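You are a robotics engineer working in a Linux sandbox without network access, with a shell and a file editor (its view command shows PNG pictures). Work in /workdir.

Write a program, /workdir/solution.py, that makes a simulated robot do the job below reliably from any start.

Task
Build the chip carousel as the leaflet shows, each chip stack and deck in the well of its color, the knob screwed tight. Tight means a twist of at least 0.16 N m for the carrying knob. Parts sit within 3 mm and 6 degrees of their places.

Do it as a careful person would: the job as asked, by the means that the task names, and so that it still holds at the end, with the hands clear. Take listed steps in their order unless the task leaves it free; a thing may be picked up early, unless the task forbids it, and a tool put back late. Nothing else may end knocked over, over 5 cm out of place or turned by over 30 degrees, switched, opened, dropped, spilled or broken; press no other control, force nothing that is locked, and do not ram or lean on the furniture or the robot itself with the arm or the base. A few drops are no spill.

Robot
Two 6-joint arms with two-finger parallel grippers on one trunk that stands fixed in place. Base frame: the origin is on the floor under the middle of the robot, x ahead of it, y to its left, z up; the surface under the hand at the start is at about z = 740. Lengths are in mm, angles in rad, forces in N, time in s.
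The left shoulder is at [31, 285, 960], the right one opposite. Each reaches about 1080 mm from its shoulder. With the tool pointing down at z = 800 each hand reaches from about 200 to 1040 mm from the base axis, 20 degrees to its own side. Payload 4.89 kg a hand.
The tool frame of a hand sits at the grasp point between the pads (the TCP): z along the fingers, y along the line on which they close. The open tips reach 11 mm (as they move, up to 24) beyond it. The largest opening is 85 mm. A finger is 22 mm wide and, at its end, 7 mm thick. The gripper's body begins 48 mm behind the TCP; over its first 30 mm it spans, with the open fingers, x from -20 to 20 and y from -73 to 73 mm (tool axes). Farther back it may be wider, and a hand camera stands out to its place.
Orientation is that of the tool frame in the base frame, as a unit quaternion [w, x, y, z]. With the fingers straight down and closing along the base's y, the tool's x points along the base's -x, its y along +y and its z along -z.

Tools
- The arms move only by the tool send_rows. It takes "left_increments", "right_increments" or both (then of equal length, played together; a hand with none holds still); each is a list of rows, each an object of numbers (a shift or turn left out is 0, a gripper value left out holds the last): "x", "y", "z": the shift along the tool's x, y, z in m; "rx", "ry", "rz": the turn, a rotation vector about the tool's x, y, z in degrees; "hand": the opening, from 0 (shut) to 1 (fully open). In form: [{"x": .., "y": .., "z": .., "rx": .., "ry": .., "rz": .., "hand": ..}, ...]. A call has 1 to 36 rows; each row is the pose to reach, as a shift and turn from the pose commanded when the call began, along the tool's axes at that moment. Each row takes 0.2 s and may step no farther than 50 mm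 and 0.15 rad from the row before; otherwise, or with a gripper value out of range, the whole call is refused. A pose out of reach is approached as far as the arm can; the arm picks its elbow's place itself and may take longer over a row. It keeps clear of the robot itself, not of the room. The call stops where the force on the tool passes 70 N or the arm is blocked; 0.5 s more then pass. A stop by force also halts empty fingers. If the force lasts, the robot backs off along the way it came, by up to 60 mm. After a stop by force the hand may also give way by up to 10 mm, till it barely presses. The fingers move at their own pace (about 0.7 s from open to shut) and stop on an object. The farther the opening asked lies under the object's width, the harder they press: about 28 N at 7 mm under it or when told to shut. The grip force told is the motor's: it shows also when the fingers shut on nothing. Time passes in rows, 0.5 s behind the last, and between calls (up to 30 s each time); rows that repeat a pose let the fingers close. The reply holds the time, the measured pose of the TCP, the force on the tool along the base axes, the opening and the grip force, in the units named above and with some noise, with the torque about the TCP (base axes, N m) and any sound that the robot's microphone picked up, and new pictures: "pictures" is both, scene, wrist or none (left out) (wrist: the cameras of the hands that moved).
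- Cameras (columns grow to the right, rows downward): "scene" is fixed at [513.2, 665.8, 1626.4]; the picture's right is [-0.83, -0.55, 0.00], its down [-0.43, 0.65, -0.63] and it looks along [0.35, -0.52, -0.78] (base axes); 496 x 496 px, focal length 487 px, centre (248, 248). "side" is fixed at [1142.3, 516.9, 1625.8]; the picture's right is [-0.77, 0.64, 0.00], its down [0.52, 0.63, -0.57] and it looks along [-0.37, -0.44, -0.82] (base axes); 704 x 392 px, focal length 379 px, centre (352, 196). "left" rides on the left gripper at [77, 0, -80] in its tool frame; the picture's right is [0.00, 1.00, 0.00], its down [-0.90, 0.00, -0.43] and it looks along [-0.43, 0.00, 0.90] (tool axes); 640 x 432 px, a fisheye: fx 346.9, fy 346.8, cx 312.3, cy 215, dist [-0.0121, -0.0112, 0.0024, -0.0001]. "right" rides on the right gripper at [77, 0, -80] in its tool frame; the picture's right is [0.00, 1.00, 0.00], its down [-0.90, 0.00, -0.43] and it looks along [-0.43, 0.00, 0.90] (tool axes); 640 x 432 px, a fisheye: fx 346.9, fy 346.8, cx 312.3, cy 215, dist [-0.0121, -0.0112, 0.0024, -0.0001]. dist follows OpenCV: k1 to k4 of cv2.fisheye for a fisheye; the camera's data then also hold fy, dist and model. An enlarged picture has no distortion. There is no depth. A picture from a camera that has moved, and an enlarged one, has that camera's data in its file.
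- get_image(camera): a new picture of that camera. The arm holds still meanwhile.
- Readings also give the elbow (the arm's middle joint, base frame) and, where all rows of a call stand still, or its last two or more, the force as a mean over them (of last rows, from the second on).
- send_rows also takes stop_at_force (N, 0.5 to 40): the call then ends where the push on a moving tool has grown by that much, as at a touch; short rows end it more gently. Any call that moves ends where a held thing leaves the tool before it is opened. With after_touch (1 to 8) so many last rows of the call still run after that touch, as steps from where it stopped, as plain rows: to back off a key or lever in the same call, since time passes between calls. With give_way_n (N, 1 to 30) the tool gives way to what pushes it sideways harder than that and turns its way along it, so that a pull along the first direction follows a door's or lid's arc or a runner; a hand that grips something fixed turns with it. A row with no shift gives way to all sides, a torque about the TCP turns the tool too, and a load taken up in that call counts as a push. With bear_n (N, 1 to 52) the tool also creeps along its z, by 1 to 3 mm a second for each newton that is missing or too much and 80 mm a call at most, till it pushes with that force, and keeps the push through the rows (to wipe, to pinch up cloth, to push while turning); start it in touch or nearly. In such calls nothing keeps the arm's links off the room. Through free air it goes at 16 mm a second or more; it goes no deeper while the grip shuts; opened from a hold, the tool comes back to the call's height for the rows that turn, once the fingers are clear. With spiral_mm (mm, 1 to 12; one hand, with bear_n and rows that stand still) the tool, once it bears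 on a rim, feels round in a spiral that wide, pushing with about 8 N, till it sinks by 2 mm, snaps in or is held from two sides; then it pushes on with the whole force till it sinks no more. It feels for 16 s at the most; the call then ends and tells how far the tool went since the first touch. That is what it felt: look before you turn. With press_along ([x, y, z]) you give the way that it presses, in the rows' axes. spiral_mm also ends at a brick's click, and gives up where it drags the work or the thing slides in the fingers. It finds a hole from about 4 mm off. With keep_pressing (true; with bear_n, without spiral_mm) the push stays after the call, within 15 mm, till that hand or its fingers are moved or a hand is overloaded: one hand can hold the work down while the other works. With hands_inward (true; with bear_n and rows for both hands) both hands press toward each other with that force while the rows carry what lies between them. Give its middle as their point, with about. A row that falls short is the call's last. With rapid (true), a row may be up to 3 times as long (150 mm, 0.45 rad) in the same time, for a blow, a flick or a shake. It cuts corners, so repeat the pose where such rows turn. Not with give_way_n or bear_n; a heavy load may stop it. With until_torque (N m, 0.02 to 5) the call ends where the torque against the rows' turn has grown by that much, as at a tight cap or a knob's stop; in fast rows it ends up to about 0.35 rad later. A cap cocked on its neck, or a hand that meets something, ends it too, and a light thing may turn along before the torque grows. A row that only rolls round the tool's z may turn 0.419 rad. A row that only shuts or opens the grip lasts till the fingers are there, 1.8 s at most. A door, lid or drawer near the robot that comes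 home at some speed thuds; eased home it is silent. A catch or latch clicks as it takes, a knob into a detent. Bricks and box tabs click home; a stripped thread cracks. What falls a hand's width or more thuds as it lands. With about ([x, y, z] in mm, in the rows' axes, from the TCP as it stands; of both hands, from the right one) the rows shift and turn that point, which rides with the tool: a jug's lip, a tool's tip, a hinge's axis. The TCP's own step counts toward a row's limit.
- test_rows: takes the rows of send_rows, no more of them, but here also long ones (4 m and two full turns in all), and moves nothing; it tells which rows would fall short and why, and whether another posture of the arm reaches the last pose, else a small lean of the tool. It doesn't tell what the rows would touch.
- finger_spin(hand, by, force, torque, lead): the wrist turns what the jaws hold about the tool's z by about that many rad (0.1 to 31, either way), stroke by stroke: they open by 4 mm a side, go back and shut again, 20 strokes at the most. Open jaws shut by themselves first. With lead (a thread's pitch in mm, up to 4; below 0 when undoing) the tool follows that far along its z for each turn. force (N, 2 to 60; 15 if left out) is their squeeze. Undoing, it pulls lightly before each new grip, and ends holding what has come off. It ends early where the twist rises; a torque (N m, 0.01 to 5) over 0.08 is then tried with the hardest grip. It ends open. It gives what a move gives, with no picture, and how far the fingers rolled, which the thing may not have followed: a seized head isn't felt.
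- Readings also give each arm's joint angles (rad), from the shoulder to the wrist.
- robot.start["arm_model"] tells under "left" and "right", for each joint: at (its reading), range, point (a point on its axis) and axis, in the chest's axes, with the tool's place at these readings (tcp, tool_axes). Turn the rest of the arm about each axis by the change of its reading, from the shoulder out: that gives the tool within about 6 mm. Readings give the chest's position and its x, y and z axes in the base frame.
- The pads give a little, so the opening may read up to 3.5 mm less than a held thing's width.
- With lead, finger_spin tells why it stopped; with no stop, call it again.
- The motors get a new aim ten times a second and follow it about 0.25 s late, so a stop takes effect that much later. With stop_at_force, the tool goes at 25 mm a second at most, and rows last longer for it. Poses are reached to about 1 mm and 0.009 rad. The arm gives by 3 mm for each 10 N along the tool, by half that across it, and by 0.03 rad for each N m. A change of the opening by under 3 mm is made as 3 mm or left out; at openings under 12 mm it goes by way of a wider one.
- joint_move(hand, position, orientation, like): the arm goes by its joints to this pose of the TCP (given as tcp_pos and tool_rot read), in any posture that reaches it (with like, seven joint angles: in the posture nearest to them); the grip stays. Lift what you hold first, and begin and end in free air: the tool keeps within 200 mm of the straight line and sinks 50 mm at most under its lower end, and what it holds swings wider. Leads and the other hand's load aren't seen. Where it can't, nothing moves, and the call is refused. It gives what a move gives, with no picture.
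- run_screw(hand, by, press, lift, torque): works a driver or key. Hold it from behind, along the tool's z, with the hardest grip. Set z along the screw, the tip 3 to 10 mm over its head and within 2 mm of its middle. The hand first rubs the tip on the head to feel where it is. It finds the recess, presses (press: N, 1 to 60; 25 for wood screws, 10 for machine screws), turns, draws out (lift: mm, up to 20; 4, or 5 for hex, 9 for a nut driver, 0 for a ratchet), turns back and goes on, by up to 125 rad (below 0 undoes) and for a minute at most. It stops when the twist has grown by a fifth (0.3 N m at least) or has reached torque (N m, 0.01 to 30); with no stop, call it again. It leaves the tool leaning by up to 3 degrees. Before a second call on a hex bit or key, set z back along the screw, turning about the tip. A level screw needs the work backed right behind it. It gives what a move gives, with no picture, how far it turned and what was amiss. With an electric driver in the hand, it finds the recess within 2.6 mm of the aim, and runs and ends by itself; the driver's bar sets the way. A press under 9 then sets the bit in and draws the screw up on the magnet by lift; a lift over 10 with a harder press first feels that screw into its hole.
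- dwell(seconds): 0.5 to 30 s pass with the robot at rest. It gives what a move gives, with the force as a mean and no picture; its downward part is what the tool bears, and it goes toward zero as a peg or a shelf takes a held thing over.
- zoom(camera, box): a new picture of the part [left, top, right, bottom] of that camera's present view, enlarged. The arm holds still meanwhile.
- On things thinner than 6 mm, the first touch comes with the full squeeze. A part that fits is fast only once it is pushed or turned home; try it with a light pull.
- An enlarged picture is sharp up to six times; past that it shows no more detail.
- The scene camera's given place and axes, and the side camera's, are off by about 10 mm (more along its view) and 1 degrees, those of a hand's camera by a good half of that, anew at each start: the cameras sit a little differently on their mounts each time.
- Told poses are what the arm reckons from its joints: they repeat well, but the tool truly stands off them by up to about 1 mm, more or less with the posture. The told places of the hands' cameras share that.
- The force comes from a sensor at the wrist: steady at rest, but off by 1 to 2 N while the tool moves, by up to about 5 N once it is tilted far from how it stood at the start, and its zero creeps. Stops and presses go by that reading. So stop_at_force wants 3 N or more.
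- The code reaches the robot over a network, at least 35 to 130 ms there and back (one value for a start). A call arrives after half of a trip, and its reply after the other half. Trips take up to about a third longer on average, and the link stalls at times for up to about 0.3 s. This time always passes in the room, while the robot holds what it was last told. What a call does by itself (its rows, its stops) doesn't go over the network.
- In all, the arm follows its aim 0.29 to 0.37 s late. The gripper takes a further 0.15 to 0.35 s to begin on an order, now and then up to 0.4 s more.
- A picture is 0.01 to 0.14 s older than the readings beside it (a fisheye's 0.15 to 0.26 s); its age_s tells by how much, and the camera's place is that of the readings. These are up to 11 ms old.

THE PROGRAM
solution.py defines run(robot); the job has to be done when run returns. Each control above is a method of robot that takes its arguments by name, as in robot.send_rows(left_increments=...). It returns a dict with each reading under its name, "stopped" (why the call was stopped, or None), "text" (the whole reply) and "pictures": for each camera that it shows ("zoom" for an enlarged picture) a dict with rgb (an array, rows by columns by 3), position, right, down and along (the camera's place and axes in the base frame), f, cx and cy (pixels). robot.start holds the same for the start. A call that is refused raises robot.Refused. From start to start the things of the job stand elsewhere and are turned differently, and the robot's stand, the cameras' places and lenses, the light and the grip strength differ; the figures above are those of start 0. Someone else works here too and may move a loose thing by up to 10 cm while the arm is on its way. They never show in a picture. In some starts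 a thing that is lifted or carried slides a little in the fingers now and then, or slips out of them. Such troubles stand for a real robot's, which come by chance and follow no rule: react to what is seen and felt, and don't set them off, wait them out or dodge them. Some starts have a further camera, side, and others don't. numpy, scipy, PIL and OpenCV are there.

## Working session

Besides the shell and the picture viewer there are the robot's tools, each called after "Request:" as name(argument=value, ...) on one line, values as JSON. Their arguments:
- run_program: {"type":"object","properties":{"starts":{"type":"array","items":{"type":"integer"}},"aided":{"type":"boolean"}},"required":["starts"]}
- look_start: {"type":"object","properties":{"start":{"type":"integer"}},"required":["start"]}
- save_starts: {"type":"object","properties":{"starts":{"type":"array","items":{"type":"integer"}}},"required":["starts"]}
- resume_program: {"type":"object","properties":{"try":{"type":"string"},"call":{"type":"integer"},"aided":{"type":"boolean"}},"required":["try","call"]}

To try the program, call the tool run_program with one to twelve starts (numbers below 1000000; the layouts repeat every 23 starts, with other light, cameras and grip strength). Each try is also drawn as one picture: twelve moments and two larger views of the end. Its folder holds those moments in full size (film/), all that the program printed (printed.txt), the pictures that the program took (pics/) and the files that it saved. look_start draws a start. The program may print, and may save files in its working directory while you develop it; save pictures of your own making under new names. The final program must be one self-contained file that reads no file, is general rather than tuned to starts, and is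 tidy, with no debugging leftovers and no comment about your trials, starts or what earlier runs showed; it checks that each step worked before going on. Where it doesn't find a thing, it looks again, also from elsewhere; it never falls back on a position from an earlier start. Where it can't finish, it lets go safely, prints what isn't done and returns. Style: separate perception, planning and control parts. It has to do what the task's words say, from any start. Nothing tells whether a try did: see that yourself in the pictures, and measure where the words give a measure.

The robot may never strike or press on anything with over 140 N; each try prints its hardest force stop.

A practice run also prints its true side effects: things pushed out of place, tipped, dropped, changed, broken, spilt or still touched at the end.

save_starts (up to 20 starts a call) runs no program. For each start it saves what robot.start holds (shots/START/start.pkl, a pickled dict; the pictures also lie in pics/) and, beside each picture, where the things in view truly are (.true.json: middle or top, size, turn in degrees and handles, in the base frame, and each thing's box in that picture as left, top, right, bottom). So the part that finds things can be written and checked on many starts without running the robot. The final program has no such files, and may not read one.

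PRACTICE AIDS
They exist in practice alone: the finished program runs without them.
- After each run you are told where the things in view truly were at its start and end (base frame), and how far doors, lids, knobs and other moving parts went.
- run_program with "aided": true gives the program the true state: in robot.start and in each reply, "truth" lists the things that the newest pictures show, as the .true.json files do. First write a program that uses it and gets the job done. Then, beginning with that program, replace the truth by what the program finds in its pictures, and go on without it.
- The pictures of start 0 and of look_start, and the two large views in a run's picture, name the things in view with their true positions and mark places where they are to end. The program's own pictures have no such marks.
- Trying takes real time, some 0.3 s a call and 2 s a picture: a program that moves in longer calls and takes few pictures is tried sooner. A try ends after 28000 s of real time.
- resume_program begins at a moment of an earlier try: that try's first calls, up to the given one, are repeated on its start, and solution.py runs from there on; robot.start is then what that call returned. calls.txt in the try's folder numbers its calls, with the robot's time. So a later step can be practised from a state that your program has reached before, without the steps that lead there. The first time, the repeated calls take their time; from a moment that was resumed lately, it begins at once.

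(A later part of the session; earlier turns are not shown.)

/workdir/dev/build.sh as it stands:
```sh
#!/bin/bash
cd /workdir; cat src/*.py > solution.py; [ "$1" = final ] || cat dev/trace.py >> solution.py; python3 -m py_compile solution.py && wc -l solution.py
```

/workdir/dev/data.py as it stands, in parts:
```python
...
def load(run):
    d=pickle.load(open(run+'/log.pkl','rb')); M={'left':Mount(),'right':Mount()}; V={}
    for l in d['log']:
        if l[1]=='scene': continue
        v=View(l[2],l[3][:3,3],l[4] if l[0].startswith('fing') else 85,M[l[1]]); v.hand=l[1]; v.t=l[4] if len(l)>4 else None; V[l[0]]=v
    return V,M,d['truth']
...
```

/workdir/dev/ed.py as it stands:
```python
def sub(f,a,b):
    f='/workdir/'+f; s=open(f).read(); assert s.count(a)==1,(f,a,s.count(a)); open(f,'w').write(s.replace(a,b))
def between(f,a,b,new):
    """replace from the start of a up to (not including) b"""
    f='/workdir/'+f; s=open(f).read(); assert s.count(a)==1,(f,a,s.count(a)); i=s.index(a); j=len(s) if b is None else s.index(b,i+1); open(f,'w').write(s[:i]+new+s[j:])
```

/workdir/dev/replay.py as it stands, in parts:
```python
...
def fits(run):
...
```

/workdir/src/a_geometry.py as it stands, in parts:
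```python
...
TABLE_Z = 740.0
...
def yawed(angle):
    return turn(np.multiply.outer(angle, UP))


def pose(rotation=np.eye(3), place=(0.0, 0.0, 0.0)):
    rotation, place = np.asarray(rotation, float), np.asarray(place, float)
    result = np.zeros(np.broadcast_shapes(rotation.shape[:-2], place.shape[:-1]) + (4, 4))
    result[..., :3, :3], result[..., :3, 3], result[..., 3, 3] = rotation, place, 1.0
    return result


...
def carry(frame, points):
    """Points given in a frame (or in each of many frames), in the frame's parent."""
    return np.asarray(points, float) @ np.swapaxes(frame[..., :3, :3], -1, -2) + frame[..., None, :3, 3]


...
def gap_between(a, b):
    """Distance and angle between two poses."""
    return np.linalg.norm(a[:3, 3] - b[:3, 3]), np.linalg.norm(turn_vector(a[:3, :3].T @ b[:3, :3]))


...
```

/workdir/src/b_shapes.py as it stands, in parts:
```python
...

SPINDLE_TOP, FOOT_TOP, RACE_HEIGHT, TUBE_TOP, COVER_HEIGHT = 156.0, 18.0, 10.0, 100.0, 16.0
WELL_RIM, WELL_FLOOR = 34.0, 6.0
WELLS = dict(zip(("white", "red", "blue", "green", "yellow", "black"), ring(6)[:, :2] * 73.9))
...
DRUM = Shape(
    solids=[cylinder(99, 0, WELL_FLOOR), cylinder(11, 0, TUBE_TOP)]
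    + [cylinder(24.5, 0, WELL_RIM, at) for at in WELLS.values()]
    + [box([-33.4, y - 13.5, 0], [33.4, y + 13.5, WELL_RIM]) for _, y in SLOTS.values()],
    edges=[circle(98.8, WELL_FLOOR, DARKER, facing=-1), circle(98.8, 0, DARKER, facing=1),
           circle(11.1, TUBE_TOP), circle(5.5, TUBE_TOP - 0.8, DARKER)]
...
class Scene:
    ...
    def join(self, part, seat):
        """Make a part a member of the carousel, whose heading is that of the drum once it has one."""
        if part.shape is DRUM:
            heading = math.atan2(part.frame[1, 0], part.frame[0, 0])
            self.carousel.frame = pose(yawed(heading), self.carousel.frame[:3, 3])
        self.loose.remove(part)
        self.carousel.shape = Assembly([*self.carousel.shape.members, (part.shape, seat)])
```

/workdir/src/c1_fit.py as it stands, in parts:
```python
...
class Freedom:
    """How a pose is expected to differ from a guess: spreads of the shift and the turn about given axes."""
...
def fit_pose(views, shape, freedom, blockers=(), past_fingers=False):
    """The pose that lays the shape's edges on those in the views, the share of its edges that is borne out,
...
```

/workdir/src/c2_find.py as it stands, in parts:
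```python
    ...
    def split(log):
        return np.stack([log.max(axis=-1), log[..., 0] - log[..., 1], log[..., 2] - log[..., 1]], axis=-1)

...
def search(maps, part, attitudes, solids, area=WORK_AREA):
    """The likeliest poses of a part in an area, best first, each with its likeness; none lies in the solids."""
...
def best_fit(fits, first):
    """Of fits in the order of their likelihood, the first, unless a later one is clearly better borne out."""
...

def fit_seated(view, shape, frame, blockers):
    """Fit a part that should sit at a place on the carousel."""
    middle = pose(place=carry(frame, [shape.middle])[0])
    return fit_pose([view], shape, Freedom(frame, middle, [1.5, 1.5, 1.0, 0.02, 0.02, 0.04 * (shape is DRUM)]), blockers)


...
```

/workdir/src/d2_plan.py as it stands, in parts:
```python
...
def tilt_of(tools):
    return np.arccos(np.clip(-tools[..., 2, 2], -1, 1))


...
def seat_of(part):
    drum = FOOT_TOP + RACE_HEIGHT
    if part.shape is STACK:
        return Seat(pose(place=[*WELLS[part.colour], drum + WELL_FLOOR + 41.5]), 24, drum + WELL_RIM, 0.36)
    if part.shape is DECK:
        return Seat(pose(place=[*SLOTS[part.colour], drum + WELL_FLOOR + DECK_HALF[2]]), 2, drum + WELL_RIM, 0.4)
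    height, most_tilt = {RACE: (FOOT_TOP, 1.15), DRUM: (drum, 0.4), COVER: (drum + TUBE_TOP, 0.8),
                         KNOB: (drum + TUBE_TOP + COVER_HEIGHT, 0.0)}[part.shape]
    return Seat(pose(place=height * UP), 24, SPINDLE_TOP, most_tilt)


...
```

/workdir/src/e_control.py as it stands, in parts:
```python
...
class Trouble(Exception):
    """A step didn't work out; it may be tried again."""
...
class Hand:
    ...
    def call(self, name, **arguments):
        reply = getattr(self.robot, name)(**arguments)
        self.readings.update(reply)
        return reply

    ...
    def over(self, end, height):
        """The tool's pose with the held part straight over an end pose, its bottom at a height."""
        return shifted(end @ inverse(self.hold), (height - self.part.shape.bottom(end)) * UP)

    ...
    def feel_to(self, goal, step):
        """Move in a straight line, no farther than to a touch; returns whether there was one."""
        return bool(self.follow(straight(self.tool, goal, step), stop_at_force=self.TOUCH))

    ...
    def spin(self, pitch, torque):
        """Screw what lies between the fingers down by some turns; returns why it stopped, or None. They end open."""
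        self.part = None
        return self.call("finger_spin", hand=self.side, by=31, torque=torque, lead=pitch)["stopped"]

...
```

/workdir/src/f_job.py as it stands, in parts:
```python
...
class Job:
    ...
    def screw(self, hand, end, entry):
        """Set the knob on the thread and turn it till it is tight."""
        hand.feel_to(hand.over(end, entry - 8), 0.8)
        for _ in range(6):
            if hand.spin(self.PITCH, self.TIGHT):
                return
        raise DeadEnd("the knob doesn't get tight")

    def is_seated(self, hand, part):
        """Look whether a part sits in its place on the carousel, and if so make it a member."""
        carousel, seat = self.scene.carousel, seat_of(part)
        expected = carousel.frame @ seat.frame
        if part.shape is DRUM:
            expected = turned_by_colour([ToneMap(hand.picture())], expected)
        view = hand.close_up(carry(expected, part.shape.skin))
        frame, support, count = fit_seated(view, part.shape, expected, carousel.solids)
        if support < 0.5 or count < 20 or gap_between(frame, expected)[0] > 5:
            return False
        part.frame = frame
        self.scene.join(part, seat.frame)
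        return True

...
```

```bash
cd /workdir; cat src/e_control.py dev/trace.py dev/summ.py
```

```text
# ======================================================================================================
# Control
# ======================================================================================================

class Trouble(Exception):
    """A step didn't work out; it may be tried again."""


class DeadEnd(Exception):
    """There is no way to go on."""


def straight(start, goal, step):
    """Poses on the straight line to the goal, at most a step apart."""
    distance, angle = gap_between(start, goal)
    count = math.ceil(max(distance / step, angle / 0.08, 1))
    shares = np.arange(1, count + 1) / count
    return pose(start[:3, :3] @ turn(np.outer(shares, turn_vector(start[:3, :3].T @ goal[:3, :3]))),
                start[:3, 3] + np.outer(shares, goal[:3, 3] - start[:3, 3]))


class Hand:
    """One arm with its gripper and its camera. While it holds a part, hold is that part's pose in the tool frame."""

    MOST_ROWS, TOUCH, SQUEEZE = 36, 4.0, 9.0

    def __init__(self, robot, side, readings):
        self.robot, self.side, self.readings = robot, side, readings
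        self.arm, self.mount = Arm(side, robot.start), Mount()
        self.part = self.hold = self.width = None

    def call(self, name, **arguments):
        reply = getattr(self.robot, name)(**arguments)
        self.readings.update(reply)
        return reply

    def reading(self, name):
        return np.array(self.readings[f"{self.side}_{name}"], float)

    @property
    def tool(self):
        w, *xyz = self.reading("tool_rot")
        return pose(Rotation.from_quat([*xyz, w]).as_matrix(), self.reading("tcp_pos"))

    @property
    def opening(self):
        return float(np.clip(self.reading("gripper_width"), 0, FULL_OPENING))

    def over(self, end, height):
        """The tool's pose with the held part straight over an end pose, its bottom at a height."""
        return shifted(end @ inverse(self.hold), (height - self.part.shape.bottom(end)) * UP)

    def send(self, rows, **options):
        """Run rows; returns why they were stopped, or None."""
        stopped = self.call("send_rows", **{f"{self.side}_increments": rows}, **options)["stopped"]
        if self.part and self.opening < self.width - self.SQUEEZE / 2:
            part, self.part = self.part, None
            part.lose()
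            raise Trouble("it slipped out of the fingers")
        if self.part:
            self.part.frame = self.tool @ self.hold
        return stopped

    def follow(self, tools, **options):
        """Move through the poses and come to rest; returns why the move was stopped, or None."""
        tools = np.concatenate([tools, tools[-1:], tools[-1:]])
        for batch in np.array_split(tools, math.ceil(len(tools) / self.MOST_ROWS)):
            steps = inverse(self.tool) @ batch
            values = np.c_[steps[:, :3, 3] / 1000, np.degrees(turn_vector(steps[:, :3, :3]))]
            stopped = self.send([dict(zip(("x", "y", "z", "rx", "ry", "rz"), row)) for row in values.tolist()], **options)
            if stopped:
                return stopped
        return None

    def move(self, tools):
        """Move through free air."""
        stopped = self.follow(tools)
        if stopped or gap_between(self.tool, tools[-1])[0] > 8:
            raise Trouble(f"the {self.side} arm fell short of its goal ({stopped})")

    def glide(self, goal, step=20.0):
        self.move(straight(self.tool, goal, step))

    def feel_to(self, goal, step):
        """Move in a straight line, no farther than to a touch; returns whether there was one."""
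        return bool(self.follow(straight(self.tool, goal, step), stop_at_force=self.TOUCH))

    def feel_for_hole(self):
        """Bear down and feel round in a spiral till the held part sinks."""
        self.send([{}] * 3, bear_n=8, spiral_mm=5, press_along=(-self.tool[2, :3]).tolist())

    def open_to(self, opening):
        self.part = None
        for _ in range(2):
            if abs(self.opening - opening) > 2.5:
                self.send([{"hand": min(opening / FULL_OPENING, 1.0)}])

    def grip(self, part, width):
        """Shut the fingers on a part, which they centre between them."""
        for _ in range(2):
            self.send([{"hand": (width - self.SQUEEZE) / FULL_OPENING}])
        if not -4.0 < self.opening - width < 2.5:
            shut = self.opening
            self.open_to(open_for(max(width, shut)))
            part.lose()
            raise Trouble(f"the fingers shut to {shut:.0f} mm instead of {width:.0f} mm")
        self.part, self.width, self.hold = part, self.opening, inverse(self.tool) @ part.frame
        self.hold[1, 3] -= carry(self.hold, [part.shape.middle])[0, 1]

    def spin(self, pitch, torque):
        """Screw what lies between the fingers down by some turns; returns why it stopped, or None. They end open."""
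        self.part = None
        return self.call("finger_spin", hand=self.side, by=31, torque=torque, lead=pitch)["stopped"]

    def picture(self):
        picture = self.call("get_image", camera=self.side)["pictures"][self.side]
        return View(picture, self.reading("tcp_pos"), self.opening, self.mount)

    def close_up(self, points):
        """An enlarged picture of the points, or of as many as the camera has in view."""
        lens = View(self.robot.start["pictures"][self.side], np.zeros(3), self.opening, self.mount)
        pixels = np.clip(lens.pixels_of(carry(inverse(self.tool @ self.mount.frame), points)), 0, lens.size)
        half = np.clip(np.ptp(pixels, axis=0).max() * 0.55 + 12, 50, lens.size.min() / 2)
        middle = np.clip((pixels.min(axis=0) + pixels.max(axis=0)) / 2, half, lens.size - half)
        reply = self.call("zoom", camera=self.side, box=[int(edge) for edge in (*(middle - half), *(middle + half))])
        return View(reply["pictures"]["zoom"], self.reading("tcp_pos"), self.opening, self.mount)


# ---- dev trace (not part of the final program)
import time as _time, pickle as _pickle, sys as _sys, traceback as _tb
np.set_printoptions(precision=1, suppress=True, linewidth=200)
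_log = open('trace.txt', 'w'); _S = dict(n=0, pic=0, truth=[], job=None)
def _p(*a): print(*a, file=_log, flush=True)
_NAMES = {id(v): k for k, v in dict(FOOT=FOOT, RACE=RACE, DRUM=DRUM, DECK=DECK, STACK=STACK, COVER=COVER, KNOB=KNOB, LEAF=LEAFLET).items()}
_call = Hand.call
def _traced_call(self, name, **k):
    try: r = _call(self, name, **k)
    except Exception as e:
        _p('REFUSED', name, e); raise
    _S['n'] += 1
    if 'truth' in r and r.get('pictures'): _S['truth'] = r['truth']
    if name not in ('zoom', 'get_image'):
        rows = k.get(self.side + '_increments', [])
        o = {a: b for a, b in k.items() if 'increments' not in a}
        _p(f"  {_S['n']} t{r.get('time')} {self.side[0]} {name[:6]} n{len(rows)} {o or ''} at{self.tool[:3,3]} w{self.opening:.1f} F{self.reading('wrist_force')} T{self.reading('wrist_torque')*100}", (r['stopped'] or '').replace('the force on the tool changed by as much as was asked', 'TOUCH').split('; the commanded')[0])
        if name != 'send_rows' or 'spiral_mm' in k or 'until_torque' in k or 'sound' in r['text'] or 'heard' in r['text']:
            _p('    TEXT', ' | '.join(l for l in r['text'].split('\n') if not l.startswith(('left_', 'right_', 'chest', 'time'))))
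    return r
Hand.call = _traced_call
_TN = dict(FOOT='carousel foot', RACE='ball race', DRUM='chip drum', DECK='card deck', STACK='chip stack', COVER='deck cover', KNOB='carrying knob')
def _logged(fn, who):
    def w(view, shape, guess, *a):
        t0 = _time.process_time(); f, s, c = fn(view, shape, guess, *a)
        _note(who + ':' + _sys._getframe(1).f_code.co_name, [view], shape, view.tool @ guess if who == 'held' else guess, next((x for x in a if isinstance(x, list)), []), f, s, c)
        return f, s, c
    return w
fit_resting, fit_held, fit_seated = _logged(fit_resting, 'rest'), _logged(fit_held, 'held'), _logged(fit_seated, 'seat')
_gone = is_gone
def is_gone(view, part, blockers):
    if np.linalg.norm(part.middle - view.eye) > 450 or view.shows(part.outline, blockers).mean() < 0.8: return False
    fake = shifted(part.frame, [30, 40, 0])
    f, s, c = fit_pose([view], part.shape, on_table(part.shape, part.frame, 3.0), blockers)
    _p(f'  GLANCE {part.name.replace(" ", "_")} {s:.2f} {c} {np.linalg.norm(part.middle - view.eye):.0f} fake {fit_pose([view], part.shape, on_table(part.shape, fake, 3.0), blockers)[1]:.2f}')
    r = _gone(view, part, blockers)
    if r: _note('gone', [view], part.shape, part.frame, blockers, f, s, c)
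    return r
_identify = identify
def identify(maps, part, solids, *a):
    f = _identify(maps, part, solids, *a)
    if _sys._getframe(1).f_code.co_name == 'find':
        _p('  IDENTIFY', part.name, len(maps), None if f is None else (f[:3, 3], f[:3, 2]))
        _note('find', [maps[-1].view], part.shape, pose() if f is None else f, solids, pose() if f is None else f, 0, 0)
    return f
def _note(who, views, shape, guess, blockers, f, s, c, past_fingers=False):
    v = views[0]; name = _NAMES.get(id(shape), 'ASM'); _S['pic'] += 1
    mid = carry(f, [shape.middle])[0]; d = mid - carry(guess, [shape.middle])[0]
    tr = ''
    cand = [t for t in _S['truth'] or [] if t['name'] == _TN.get(name, 'carousel foot')]
    if cand:
        t = min(cand, key=lambda t: np.linalg.norm(t['centre'] - mid)); tr = f"ERR{mid - t['centre']} tilt{t.get('tilt')}/{np.degrees(np.arccos(np.clip(f[2,2],-1,1))):.1f}"
    _p(f"  FIT#{_S['pic']} {who} {name} s{s:.2f} c{c} at{mid} d{d} r{np.degrees(turn_vector(f[:3,:3] @ guess[:3,:3].T))} {tr}")
    im = np.ascontiguousarray((255 * (v.rgb[:, :, ::-1] / 255.) ** .7).astype(np.uint8))
    sc = EdgeScan(v, shape, f, 1.5, blockers, past_fingers)
    if len(sc.points):
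        sc.match(.4); ok = (np.abs(sc.found) < .7 + .35 / sc.mm) & (sc.weight > .3)
        for u, o in zip(sc.pixels, ok):
            if np.abs(u).max() < 5000: cv2.circle(im, (int(round(u[0] * 16)), int(round(u[1] * 16))), 22, (0, 255, 0) if o else (0, 0, 255), -1, cv2.LINE_AA, 4)
    cv2.putText(im, f"#{_S['pic']} {name} {s:.2f}", (5, 25), 0, .8, (0, 255, 255), 2)
    cv2.imwrite(f"fit{_S['pic']:03d}.jpg", im)
    _S.setdefault('fits', []).append(dict(n=_S['pic'], who=who, name=name, jpg=cv2.imencode('.jpg', v.rgb, [1, 96])[1], tool=v.tool, mount=v.mount.frame, opening=v.opening, focus=v.focus, centre=v.centre, bend=v.bend,
        guess=guess, frame=f, support=s, members=[(_NAMES[id(m)], at) for m, at in getattr(shape, 'members', [])], blockers=[(b.frame, b.half, b.is_round) for b in blockers], truth=_S['truth']))
def _wrap(cls, name, show=None):
    fn = getattr(cls, name)
    def w(self, *a, **k):
        t0 = _time.process_time()
        quiet = name == 'next_transfer' and _sys._getframe(1).f_code.co_name == 'next_transfer'
        if not quiet: _p(name.upper(), *[getattr(x, 'name', getattr(x, 'side', '')) for x in a])
        try: r = fn(self, *a, **k)
        except Trouble as e:
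            _p('!!', name, e); raise
        if show and not quiet: _p('   ->', show(self, r), f'{_time.process_time() - t0:.1f}s')
        return r
    setattr(cls, name, w)
for _n in ('pick', 'set_down', 'set_in', 'install', 'inspect', 'find', 'back_off', 'screw'): _wrap(Job, _n)
_wrap(Job, 'calibrate', lambda j, r: (r, [np.r_[(inverse(CAMERA_MOUNT) @ h.mount.frame)[:3, 3], 1000 * turn_vector((inverse(CAMERA_MOUNT) @ h.mount.frame)[:3, :3])] for h in j.hands.values()]))
_wrap(Job, 'take_stock', lambda j, r: ' '.join(f'{p.name}{p.middle}{p.frame[2,2]:.0f}' for p in j.scene.parts if p.frame is not None))
_wrap(Planner, 'next_transfer', lambda j, t: t and f'{t.side} final={t.is_final} cost{t.cost:.1f} w{t.grip.width} g{t.grip.point} tilt{np.degrees(tilt_of(t.pick)):.0f}/{np.degrees(tilt_of(t.end @ inverse(t.start) @ t.pick)):.0f} to{t.end[:3,3]}')
_run = run
def run(robot):
    try: _run(robot)
    except Exception:
        print(_tb.format_exc()[-900:])
    _pickle.dump(_S.get('fits', []), open('fits.pkl', 'wb'))
    print('calls', _S['n'], 'cpu', round(_time.process_time()))
import sys,re,glob,numpy as np,collections
run=sys.argv[1]; D=collections.defaultdict(list); G=collections.defaultdict(list)
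for f in sorted(glob.glob(f'/workdir/runs/{run}_start*/trace.txt')):
    for l in open(f):
        m=re.search(r'FIT#(\d+) ([\w:]+) (\w+) s([\d.]+) c(\d+)(?:.*ERR\[(.*?)\])?',l)
        if m: D[m[2],m[3]].append([float(m[4]),float(m[5]),*(map(float,m[6].split()) if m[6] else [0,0,0]),int(re.search(r'start(\d+)',f)[1]),int(m[1])])
        m=re.search(r'GLANCE (\w+) ([\d.]+) (\d+) (\d+) fake ([\d.]+)',l)
        if m: G[m[1]].append([float(m[2]),float(m[5])])
for k,v in sorted(D.items()):
    v=np.array(v); v=v[v[:,1]>0]
    if not len(v): continue
    e=np.hypot(v[:,2],v[:,3]); w=v[np.argsort(v[:,0])[:3]]
    print(*k,len(v),'sup',np.percentile(v[:,0],[10,50]).round(2),'worst',' '.join(f'{x[0]:.2f}@{x[5]:.0f}#{x[6]:.0f}' for x in w),'cnt',v[:,1].min(),*(('exy',np.percentile(e,[50,90,100]).round(1),'ez',np.percentile(v[:,4],[0,50,100]).round(1)) if e.any() else ()))
if len(sys.argv)>2:
  for k,v in sorted(G.items()):
    v=np.array(v); print('glance',k,len(v),np.percentile(v[:,0],[0,2,10,50]).round(2),'fake',np.percentile(v[:,1],[50,90,98,100]).round(2))
```

```bash
cd /workdir; ls runs | tail -14; python3 dev/summ.py 013 g | grep glance; grep -n -B14 -A12 'spiral_mm' runs/013_start59/trace.txt | cut -c1-260 | sed -n 1,100p | tail -60
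```

```text
012_start31
012_start41
013_start31
013_start47
013_start49
013_start51
013_start52
013_start55
013_start56
013_start57
013_start58
013_start59
013_start60
013_start61
glance black_stack 30 [0.49 0.57 0.65 0.8 ] fake [0.18 0.28 0.4  0.41]
glance blue_deck 1 [0.81 0.81 0.81 0.81] fake [0.35 0.35 0.35 0.35]
glance blue_stack 35 [0.59 0.6  0.66 0.77] fake [0.19 0.31 0.34 0.37]
glance cover 40 [0.3  0.33 0.37 0.72] fake [0.09 0.16 0.19 0.21]
glance drum 4 [0.42 0.43 0.45 0.54] fake [0.26 0.26 0.26 0.26]
glance green_stack 24 [0.4  0.5  0.64 0.77] fake [0.22 0.34 0.42 0.42]
glance knob 78 [0.61 0.62 0.7  0.81] fake [0.1  0.34 0.54 0.68]
glance red_deck 6 [0.52 0.53 0.59 0.72] fake [0.3  0.44 0.46 0.46]
glance red_stack 32 [0.49 0.56 0.69 0.78] fake [0.2  0.39 0.43 0.44]
glance white_stack 29 [0.34 0.41 0.52 0.62] fake [0.16 0.28 0.37 0.43]
glance yellow_stack 25 [0.28 0.42 0.64 0.75] fake [0.16 0.28 0.38 0.38]
81-  83 t193.3 l send_r n19  at[ 761.5   13.5 1013.8] w20.8 F[ 0.  -0.1 -2.8] T[ 1.  0. -1.] 
82-  FIT#12 rest:measure ASM s0.00 c0 at[762.8  14.2 818. ] d[0.  0.  0.8] r[0. 0. 0.] ERR[-0.2  0.2  0. ] tilt0/0.0
83-  85 t197.2 l send_r n12  at[ 487.2 -151.7 1012. ] w20.8 F[ 0.4 -0.2 -2.7] T[ 3.  5. -2.] 
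84-  FIT#13 rest:measure ASM s0.96 c254 at[762.1  13.8 817.9] d[-0.7 -0.5  0.7] r[0. 0. 0.] ERR[-0.9 -0.2 -0.1] tilt0/0.0
85-  87 t200.6 l send_r n12  at[ 762.5   14.5 1016.5] w20.8 F[ 0.2 -0.7 -3.1] T[ 9.  2. -1.] 
86-  FIT#14 held:measure_hold DRUM s0.81 c658 at[763.4  14.5 972.1] d[ 0.2  0.1 -0.1] r[ 0.1 -0.3  0.9] ERR[-0.6  0.5 -0.9] tilt1/0.5
87-  89 t202.4 l send_r n3  at[ 761.9   13.9 1015.4] w20.8 F[-0.2 -0.8 -2.6] T[11. -2.  0.] 
88-  90 t204.2 l send_r n5 {'stop_at_force': 4.0} at[ 760.8   13.9 1002.6] w20.8 F[ 0.1 -0.1 -2.9] T[2. 1. 1.] 
89-  FIT#15 rest:measure ASM s0.00 c0 at[762.1  13.8 818. ] d[0.  0.  0.1] r[0. 0. 0.] ERR[-0.9 -0.2  0. ] tilt0/0.0
90-  FIT#16 held:measure_hold DRUM s0.81 c657 at[761.3  13.7 958.2] d[-0. -0.  0.] r[ 0. -0.  0.] ERR[-0.7  0.7 -0.8] tilt0/0.1
91-  93 t206.2 l send_r n3  at[761.7  14.5 998.2] w20.8 F[ 0.3 -0.6 -2.9] T[ 9.  3. -2.] 
92-  94 t210.5 l send_r n18 {'stop_at_force': 4.0} at[761.6  13.5 982.7] w20.8 F[-0.4 -0.6 -3.3] T[ 9. -6. -2.] 
93-  95 t214.4 l send_r n31 {'stop_at_force': 4.0} at[761.7  13.7 926.2] w20.4 F[ 0.4  0.6 -2.4] T[ 8. -3. -1.] stopped in row 17 (left hand): TOUCH
94-  FIT#17 held:measure_hold DRUM s0.81 c659 at[762.3  13.6 881.7] d[ 0.2  0.  -0. ] r[-0.1 -0.6  1.8] ERR[-0.7  0.6 -1.3] tilt1/0.5
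95:  97 t227.6 l send_r n3 {'bear_n': 8, 'spiral_mm': 5, 'press_along': [-0.008241470078468786, -8.191521774962899e-05, 0.999966035153616]} at[761.4  14.8 861.6] w20.4 F[ 1.5 -0.7 -1.8] T[  5. -11.  -1.] stopped in row 3 (left hand): it sank and bears again, o
96-    TEXT left joints allow a turn about the tool's z of: [2.793, -3.142] | the left tool went since the first touch: [-0.5, 1.2, 0.0] | stopped in row 3 (left hand): it sank and bears again, or is held from two sides; the commanded pose is now the measured 
97-  98 t229.3 l send_r n8 {'stop_at_force': 4.0} at[762.6  14.8 861.7] w20.4 F[ 0.4 -0.7 -1.6] T[  1. -10.  -4.] stopped in row 5 (left hand): TOUCH
98-  99 t230.7 l send_r n1  at[762.3  14.9 860.7] w36.0 F[ 0.1 -0.7  0.7] T[ 9.  2. -2.] 
99-  100 t234.4 l send_r n15  at[ 761.7   14.7 1013.7] w36.0 F[-0.2 -0.5  0.4] T[ 5. -4. -4.] 
100-  FIT#18 seat:is_seated DRUM s0.88 c904 at[762.   14.4 817.3] d[-0.   0.7 -0.6] r[0.1 0.2 1.4] ERR[-1.   0.4 -0.7] tilt0/0.2
101-INSTALL red deck
102-INSPECT red deck
103-  103 t237.5 l send_r n9  at[ 618.3 -142.6  927.5] w36.0 F[0.5 0.1 0.6] T[0. 7. 0.] 
104-  FIT#19 rest:inspect DECK s0.89 c285 at[ 630.6 -146.1  785.6] d[ 0.9  5.9 -0. ] r[0.  0.  2.7] ERR[-1.4  0.9  0.6] tilt0/0.0
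105-NEXT_TRANSFER red deck   
106-   -> left final=True cost0.0 w58.6 g(0, 0, 31) tilt0/0 to[753.9  41.6 819.5] 0.2s
107-PICK left red deck left
--
482-  412 t871.5 l send_r n4 {'stop_at_force': 4.0} at[ 822.7 -183.6  814.1] w54.0 F[ 1.6  0.1 -0.7] T[-5. 19. -4.] 
483-  413 t872.9 l send_r n1  at[ 822.7 -183.7  814.3] w39.2 F[ 1.3  0.  -0.3] T[-5. 17. -5.] 
484-  414 t873.9 l send_r n1  at[ 822.7 -183.7  814.3] w39.2 F[ 1.5 -0.3 -0.6] T[-5. 17. -4.] 
485-  415 t876.2 l send_r n8  at[ 822.7 -183.8  876.2] w39.2 F[ 1.7  0.  -3.3] T[-2. 19. -6.] 
486-SET_IN left 
487-  416 t879.2 l send_r n11  at[688.5  -6.8 996.8] w39.2 F[ 1.5 -0.4 -3.1] T[ 2. 16. -1.] 
488-  FIT#96 rest:measure ASM s0.67 c1235 at[762.   14.4 817.6] d[-0.2 -0.2 -0.1] r[0.  0.  0.1] ERR[-1.   0.4 -0.4] tilt0/0.0
489-  FIT#97 held:measure_hold STACK s0.79 c230 at[691.6  -7.1 963. ] d[ 0.   0.2 -0.2] r[ 0.2  0.1 -0.2] ERR[-0.4  0.9 -1. ] tilt0/0.4
490-  419 t886.0 l send_r n24 {'stop_at_force': 4.0} at[688.4  -7.1 889.4] w39.2 F[ 1.3  0.  -3.5] T[-4. 14. -3.] 
491-  FIT#98 rest:measure ASM s0.64 c708 at[762.8  14.3 817.6] d[ 0.8 -0.1 -0. ] r[0.  0.  0.5] ERR[-0.2  0.3 -0.4] tilt0/0.0
492-  FIT#99 held:measure_hold STACK s0.81 c232 at[691.7  -7.6 855.6] d[-0.   0.1  0. ] r[ 0. -0. -0.] ERR[-0.3  0.4 -0.4] tilt0/0.1
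493-  422 t888.4 l send_r n3  at[689.3  -6.9 885.2] w39.2 F[ 1.2  0.4 -3. ] T[-6. 13. -3.] 
494-  423 t891.8 l send_r n18 {'stop_at_force': 4.0} at[689.2  -7.1 875. ] w39.2 F[ 1.8 -0.3 -2.8] T[ 3. 20. -2.] stopped in row 14 (left hand): TOUCH
495-  FIT#100 held:measure_hold STACK s0.78 c232 at[692.4  -7.5 841.2] d[-0. -0.  0.] r[-0. -0.  0.] ERR[-0.6  0.5 -0.8] tilt0/0.1
496:  425 t911.2 l send_r n3 {'bear_n': 8, 'spiral_mm': 5, 'press_along': [0.34828284119902414, -0.00010988857298698668, 0.9373894870601208]} at[688.7  -2.8 848.5] w39.2 F[ 1.8 -0.2  2.1] T[-3.  3. -3.] 
497-    TEXT left joints allow a turn about the tool's z of: [3.316, -2.793] | the left tool went since the first touch: [-0.5, 4.8, 0.1]
498-  426 t912.8 l send_r n7 {'stop_at_force': 4.0} at[688.9  -2.5 848.6] w39.2 F[ 1.9 -0.6 -0.7] T[ 1.  1. -2.] stopped in row 4 (left hand): TOUCH
499-  427 t914.1 l send_r n1  at[688.1  -2.  848.5] w54.5 F[ 1.5 -0.2 -0.5] T[ 2. 18. -1.] 
500-  428 t917.8 l send_r n15  at[687.6  -2.2 996. ] w54.5 F[ 0.9  0.7 -1.3] T[-10.   4.  -6.] 
501-  FIT#101 seat:is_seated STACK s0.71 c175 at[690.3  -3.1 815.7] d[-1.8  5.   0.6] r[-0.3 -0.1  0. ] ERR[-1.7 -0.1  0.7] tilt0/0.4
502-!! set_in it doesn't sit in its place
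503-BACK_OFF
504-  430 t920.5 l send_r n9  at[ 687.6   -1.9 1046. ] w54.5 F[ 1.5  0.1 -1.6] T[-5. 12. -4.] 
505-FIND white stack
506-  431 t922.8 l send_r n5  at[678.5  -2.2 977.8] w54.5 F[0.4 0.4 0. ] T[-8.  6. -1.] 
507-  FIT#102 rest:measure ASM s0.69 c1522 at[763.   14.6 817.8] d[0.2 0.2 0.2] r[ 0.   0.  -3.5] ERR[-0.   0.6 -0.2] tilt0/0.0
508-  FIT#103 seat:is_seated STACK s0.78 c164 at[690.1  -2.5 816.1] d[-1.   1.   0.8] r[0.2 0.3 0. ] ERR[-1.9  0.5  1.1] tilt0/0.3
```

```bash
cd /workdir; for f in runs/013_start*/trace.txt; do python3 - "$f" <<'E'
import sys,re
cur=None;out=[]
for l in open(sys.argv[1]):
    if l.startswith('INSTALL'): cur=l.strip()[8:]
    if 'spiral_mm' in l: out.append(cur)
print(sys.argv[1][5:16],out)
E
done
```

```text
013_start31 ['ball race', 'drum']
013_start47 ['drum']
013_start49 ['ball race']
013_start51 ['ball race', 'ball race', 'drum', 'drum']
013_start52 ['ball race', 'drum']
013_start55 ['ball race', 'drum', 'drum']
013_start56 ['ball race', 'ball race', 'drum']
013_start57 ['drum']
013_start58 ['drum']
013_start59 ['drum', 'white stack']
013_start60 ['drum', 'cover']
013_start61 ['ball race', 'drum', 'cover']
```

```bash
cd /workdir; grep -A9 '^SCREW' runs/013_start60/trace.txt | cut -c1-330; cat dev/replay.py; python3 - <<'E'
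import pickle,glob,numpy as np,re
np.set_printoptions(precision=2,suppress=True)
for f in sorted(glob.glob('runs/01[23]_start*/fits.pkl')):
    F=[x for x in pickle.load(open(f,'rb')) if x['who'].startswith('held') and x['name']=='KNOB']
    if F:
        x=F[-1]; h=np.linalg.inv(x['tool'])@x['frame']; print(f[5:16],h[:3,3],np.degrees(np.arccos(-h[2,2])).round(1),round(x['support'],2))
D={}
for f in sorted(glob.glob('runs/01[23]_start*/trace.txt')):
    for l in open(f):
        m=re.search(r'seat:is_seated (\w+) s([\d.]+) c(\d+).* d\[(.*?)\] r\[(.*?)\]',l)
        if m: D.setdefault(m[1],[]).append([float(m[2]),float(m[3]),*map(float,m[4].split()),*map(float,m[5].split())])
for k,v in D.items():
    v=np.array(v); print(k,len(v),'s',np.percentile(v[:,0],[0,10,50]),'c',v[:,1].min(),'xy',np.percentile(np.hypot(v[:,2],v[:,3]),[50,90,100]),'z',np.percentile(v[:,4],[0,50,100]),'tilt',np.hypot(v[:,5],v[:,6]).max())
E
```

```text
SCREW left  
  496 t991.5 l send_r n22 {'stop_at_force': 4.0} at[742.  204.1 919.2] w32.0 F[ 0.1 -1.7 -0.9] T[23.  8. -1.] stopped in row 17 (left hand): TOUCH
  497 t1060.0 l finger n0 {'hand': 'left', 'by': 31, 'torque': 0.25, 'lead': 1.25} at[742.1 204.5 916.2] w48.2 F[ 0.3 -1.2 -1. ] T[15.  4. -1.] 
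    TEXT fingers rolled: 18.326 | strokes: 7
  498 t1124.5 l finger n0 {'hand': 'left', 'by': 31, 'torque': 0.25, 'lead': 1.25} at[741.6 204.3 913.4] w48.2 F[ 0.4 -1.4 -1.1] T[17.  5. -1.] 
    TEXT fingers rolled: 15.708 | strokes: 6
  499 t1161.6 l finger n0 {'hand': 'left', 'by': 31, 'torque': 0.25, 'lead': 1.25} at[741.4 204.2 912.9] w48.2 F[ 0.6 -1.2 -1.3] T[16.  9.  0.] the twist at the wrist rose to the torque asked for
    TEXT fingers rolled: 3.543 | strokes: 4 | stopped: the twist at the wrist rose to the torque asked for
  500 t1163.7 l send_r n7  at[741.1 204.4 965.7] w48.2 F[ 0.6 -1.4 -1.6] T[19.  9. -3.] 
  FIT#120 seat:is_seated KNOB s0.87 c73 at[740.5 203.7 898.5] d[-1.3  0.5  1.5] r[ 0.1 -0.1 -0. ] ERR[-1.5 -0.3  0.5] tilt0/0.1
exec(open('/workdir/dev/data.py').read())
NS=dict(FOOT=FOOT,RACE=RACE,DRUM=DRUM,DECK=DECK,STACK=STACK,COVER=COVER,KNOB=KNOB,LEAF=LEAFLET)
TN=dict(FOOT='carousel foot',ASM='carousel foot',RACE='ball race',DRUM='chip drum',DECK='card deck',STACK='chip stack',COVER='deck cover',KNOB='carrying knob')
def fits(run):
    out=[]
    for d in pickle.load(open(f'/workdir/runs/{run}/fits.pkl','rb')):
        def mk(d=d):
            m=Mount(); m.frame=d['mount']; A=d['tool'][:3,:3]@CAMERA_MOUNT[:3,:3]
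            pic=dict(right=A[:,0],down=A[:,1],along=A[:,2],rgb=cv2.imdecode(d['jpg'],1),f=d['focus'][0],fy=d['focus'][1],cx=d['centre'][0]+.5,cy=d['centre'][1]+.5,dist=d['bend'],model='fisheye' if d['bend'] is not None else None)
            return View(pic,d['tool'][:3,3],d['opening'],m)
        d['view']=mk; d['shape']=lambda d=d: Assembly([(NS[n],a) for n,a in d['members']]) if d['name']=='ASM' else NS[d['name']]
        d['bl']=[Solid(*b) for b in d['blockers']]; out.append(d)
    return {d['n']:d for d in out}
def terr(d,f,sh):
    mid=carry(f,[sh.middle])[0]; c=[np.array(t['centre']) for t in d['truth'] if t['name']==TN[d['name']]]
    return min((mid-x for x in c),key=np.linalg.norm) if c else np.full(3,np.nan)
def refit(d,free=None,show=False):
    v=d['view'](); sh=d['shape'](); f,s,c=fit_pose([v],sh,free or d['free'],d['bl'])
    print(f"#{d['n']} {d['who']} {d['name']} s{d['support']:.2f}->{s:.2f} c{c} err{terr(d,d['frame'],sh)}->{terr(d,f,sh)} tilt{np.degrees(np.arccos(np.clip(f[2,2],-1,1))):.1f}")
    return draw(v,[(sh,f)],bl=d['bl']) if show else f
if __name__=='__main__' and len(sys.argv)>1:
    ims=[]
    for a in sys.argv[1:]:
        run,ns=a.split(':'); F=fits(run)
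        for n in (F if ns=='all' else map(int,ns.split(','))): ims.append(refit(F[n],show=True))
    mont(ims[:12],min(len(ims),3 if len(ims)<7 else 4),h=560 if len(ims)<7 else 420)
012_start0/ [-0.45  0.35 27.5 ] 0.3 0.89
012_start25 [-0.11 -0.24 26.65] 0.1 0.92
012_start26 [ 0.06  0.14 26.94] 0.5 0.86
012_start30 [-0.44  0.06 27.15] 0.3 0.89
012_start41 [-0.42  0.15 27.57] 0.1 0.86
013_start31 [ 0.07 -0.56 26.88] 0.3 0.85
013_start47 [-1.19 -0.36 27.03] 0.5 0.9
013_start49 [-0.72  0.09 26.77] 0.4 0.91
013_start51 [-0.09  0.47 26.7 ] 0.6 0.88
013_start52 [-0.25 -0.11 26.85] 0.3 0.87
013_start55 [-0.27 -0.44 27.33] 0.4 0.85
013_start56 [-0.85  0.49 28.12] 0.4 0.86
013_start57 [-0.84 -0.27 26.93] 0.4 0.93
013_start58 [ 0.16  0.53 26.48] 0.2 0.85
013_start59 [ 0.07 -0.02 27.13] 0.5 0.88
013_start60 [ 0.16 -0.3  26.82] 0.1 0.87
013_start61 [ 0.16  0.72 26.23] 0.5 0.92
RACE 18 s [0.88 0.9  0.95] c 27.0 xy [0.72 1.42 1.7 ] z [-1.   -0.15  1.  ] tilt 2.435159132377184
DRUM 18 s [0.82 0.84 0.87] c 900.0 xy [1.65 3.4  3.97] z [-2.  -0.2  0.6] tilt 0.223606797749979
DECK 35 s [0.93 0.94 0.96] c 151.0 xy [0.5  1.05 1.36] z [0.5 1.  1.7] tilt 0.447213595499958
STACK 103 s [0.68 0.76 0.92] c 159.0 xy [0.57 1.3  5.31] z [-1.1  0.8  1.9] tilt 2.1213203435596424
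COVER 17 s [0.84 0.86 0.89] c 274.0 xy [0.45 1.37 1.65] z [-1.6 -0.1  0.4] tilt 0.223606797749979
KNOB 17 s [0.82 0.84 0.87] c 73.0 xy [0.81 1.6  1.94] z [0.9 1.9 2.9] tilt 1.7262676501632068
```

```bash
cd /workdir; cat dev/ed.py; python3 - <<'E'
exec(open('/workdir/dev/ed.py').read())
sub('b_shapes','''SPINDLE_TOP, FOOT_TOP, RACE_HEIGHT, TUBE_TOP, COVER_HEIGHT = 156.0, 18.0, 10.0, 100.0, 16.0
''','''SPINDLE_TOP, KNOB_SEAT, FOOT_TOP, RACE_HEIGHT, TUBE_TOP, COVER_HEIGHT = 156.0, 145.5, 18.0, 10.0, 100.0, 16.0
''')
sub('d2_plan','KNOB: (drum + TUBE_TOP + COVER_HEIGHT, 0.0)}','KNOB: (KNOB_SEAT, 0.0)}')
sub('b_shapes','''            self.carousel.frame = pose(yawed(heading), self.carousel.frame[:3, 3])''','''            self.carousel.frame = pose(yawed(heading), [*part.frame[:2, 3], TABLE_Z])''')
between('c2_find','def fit_seated','def is_gone','''def fit_seated(view, shape, guess, blockers):
    """Fit a part that should sit at a place on the carousel, which may have been dragged a little."""
    def fit(frame, shift):
        spread = [shift, shift, 1.0, 0.02, 0.02, 0.04 * (shape is DRUM)]
        return fit_pose([view], shape, Freedom(frame, pose(place=carry(frame, [shape.middle])[0]), spread), blockers)

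    return best_fit((fit(fit(guess, shift)[0], 1.0) for shift in (4.0,)), fit(guess, 1.5))


''')
sub('f_job','''        if support < 0.5 or count < 20 or gap_between(frame, expected)[0] > 5:
''','''        if support < 0.5 or count < 20 or (np.abs(frame - expected)[:3, 3] > [10, 10, 3.5]).any():
''')
sub('f_job','''        hand.feel_to(hand.over(end, entry - 8), 0.8)
        for _ in range(6):
            if hand.spin(self.PITCH, self.TIGHT):
''','''        if np.linalg.norm(hand.hold[:2, 3]) > 2.5 or tilt_of(hand.tool) > 0.05:
            raise Trouble("it has shifted in the fingers")
        hand.feel_to(hand.over(end, entry - 8), 0.8)
        for _ in range(6):
            if hand.spin(self.PITCH, self.TIGHT):
''')
sub('e_control','''        """Screw what lies between the fingers down by some turns; returns why it stopped, or None. They end open."""
        self.part = None
        return self.call("finger_spin", hand=self.side, by=31, torque=torque, lead=pitch)["stopped"]
''','''        """Screw what lies between the fingers down by some turns; returns whether it took the torque. They end open."""
        self.part = None
        stopped = self.call("finger_spin", hand=self.side, by=31, torque=torque, lead=pitch)["stopped"]
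        return "rose to the torque" in (stopped or "")
''')
E
dev/build.sh; grep -h 'finger n0' runs/01[0-3]_start*/trace.txt | sed 's/.*T\[[^]]*\]//' | sort | uniq -c
```

```text
def sub(f,a,b):
    f='/workdir/'+f; s=open(f).read(); assert s.count(a)==1,(f,a,s.count(a)); open(f,'w').write(s.replace(a,b))
def between(f,a,b,new):
    """replace from the start of a up to (not including) b"""
    f='/workdir/'+f; s=open(f).read(); assert s.count(a)==1,(f,a,s.count(a)); i=s.index(a); j=len(s) if b is None else s.index(b,i+1); open(f,'w').write(s[:i]+new+s[j:])
1972 solution.py
     35  
     17  the twist at the wrist rose to the torque asked forTraceback (most recent call last):
  File "<stdin>", line 2, in <module>
  File "<string>", line 2, in sub
FileNotFoundError: [Errno 2] No such file or directory: '/workdir/b_shapes'
```

```bash
cd /workdir; cat > dev/ed.py <<'E'
def _path(f): return '/workdir/'+f if '/' in f else f'/workdir/src/{f}.py'
def sub(f,a,b):
    f=_path(f); s=open(f).read(); assert s.count(a)==1,(f,a,s.count(a)); open(f,'w').write(s.replace(a,b))
def between(f,a,b,new):
    """replace from the start of a up to (not including) b"""
    f=_path(f); s=open(f).read(); assert s.count(a)==1,(f,a,s.count(a)); i=s.index(a); j=len(s) if b is None else s.index(b,i+1); open(f,'w').write(s[:i]+new+s[j:])
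E
python3 - <<'E'
exec(open('/workdir/dev/ed.py').read())
sub('b_shapes','''SPINDLE_TOP, FOOT_TOP, RACE_HEIGHT, TUBE_TOP, COVER_HEIGHT = 156.0, 18.0, 10.0, 100.0, 16.0
''','''SPINDLE_TOP, KNOB_SEAT, FOOT_TOP, RACE_HEIGHT, TUBE_TOP, COVER_HEIGHT = 156.0, 145.5, 18.0, 10.0, 100.0, 16.0
''')
sub('d2_plan','KNOB: (drum + TUBE_TOP + COVER_HEIGHT, 0.0)}','KNOB: (KNOB_SEAT, 0.0)}')
sub('b_shapes','''            self.carousel.frame = pose(yawed(heading), self.carousel.frame[:3, 3])''','''            self.carousel.frame = pose(yawed(heading), [*part.frame[:2, 3], TABLE_Z])''')
between('c2_find','def fit_seated','def is_gone','''def fit_seated(view, shape, guess, blockers):
    """Fit a part that should sit at a place on the carousel, which may have been dragged a little."""
    def fit(frame, shift):
        spread = [shift, shift, 1.0, 0.02, 0.02, 0.04 * (shape is DRUM)]
        return fit_pose([view], shape, Freedom(frame, pose(place=carry(frame, [shape.middle])[0]), spread), blockers)

    return best_fit((fit(fit(guess, shift)[0], 1.0) for shift in (4.0,)), fit(guess, 1.5))


''')
sub('f_job','''        if support < 0.5 or count < 20 or gap_between(frame, expected)[0] > 5:
''','''        if support < 0.5 or count < 20 or (np.abs(frame - expected)[:3, 3] > [10, 10, 3.5]).any():
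''')
sub('f_job','''        hand.feel_to(hand.over(end, entry - 8), 0.8)
        for _ in range(6):
            if hand.spin(self.PITCH, self.TIGHT):
''','''        if np.linalg.norm(hand.hold[:2, 3]) > 2.5 or tilt_of(hand.tool) > 0.05:
            raise Trouble("it has shifted in the fingers")
        hand.feel_to(hand.over(end, entry - 8), 0.8)
        for _ in range(6):
            if hand.spin(self.PITCH, self.TIGHT):
''')
sub('e_control','''        """Screw what lies between the fingers down by some turns; returns why it stopped, or None. They end open."""
        self.part = None
        return self.call("finger_spin", hand=self.side, by=31, torque=torque, lead=pitch)["stopped"]
''','''        """Screw what lies between the fingers down by some turns; returns whether it took the torque. They end open."""
        self.part = None
        stopped = self.call("finger_spin", hand=self.side, by=31, torque=torque, lead=pitch)["stopped"]
        return "rose to the torque" in (stopped or "")
''')
E
dev/build.sh
```

```text
1978 solution.py
```

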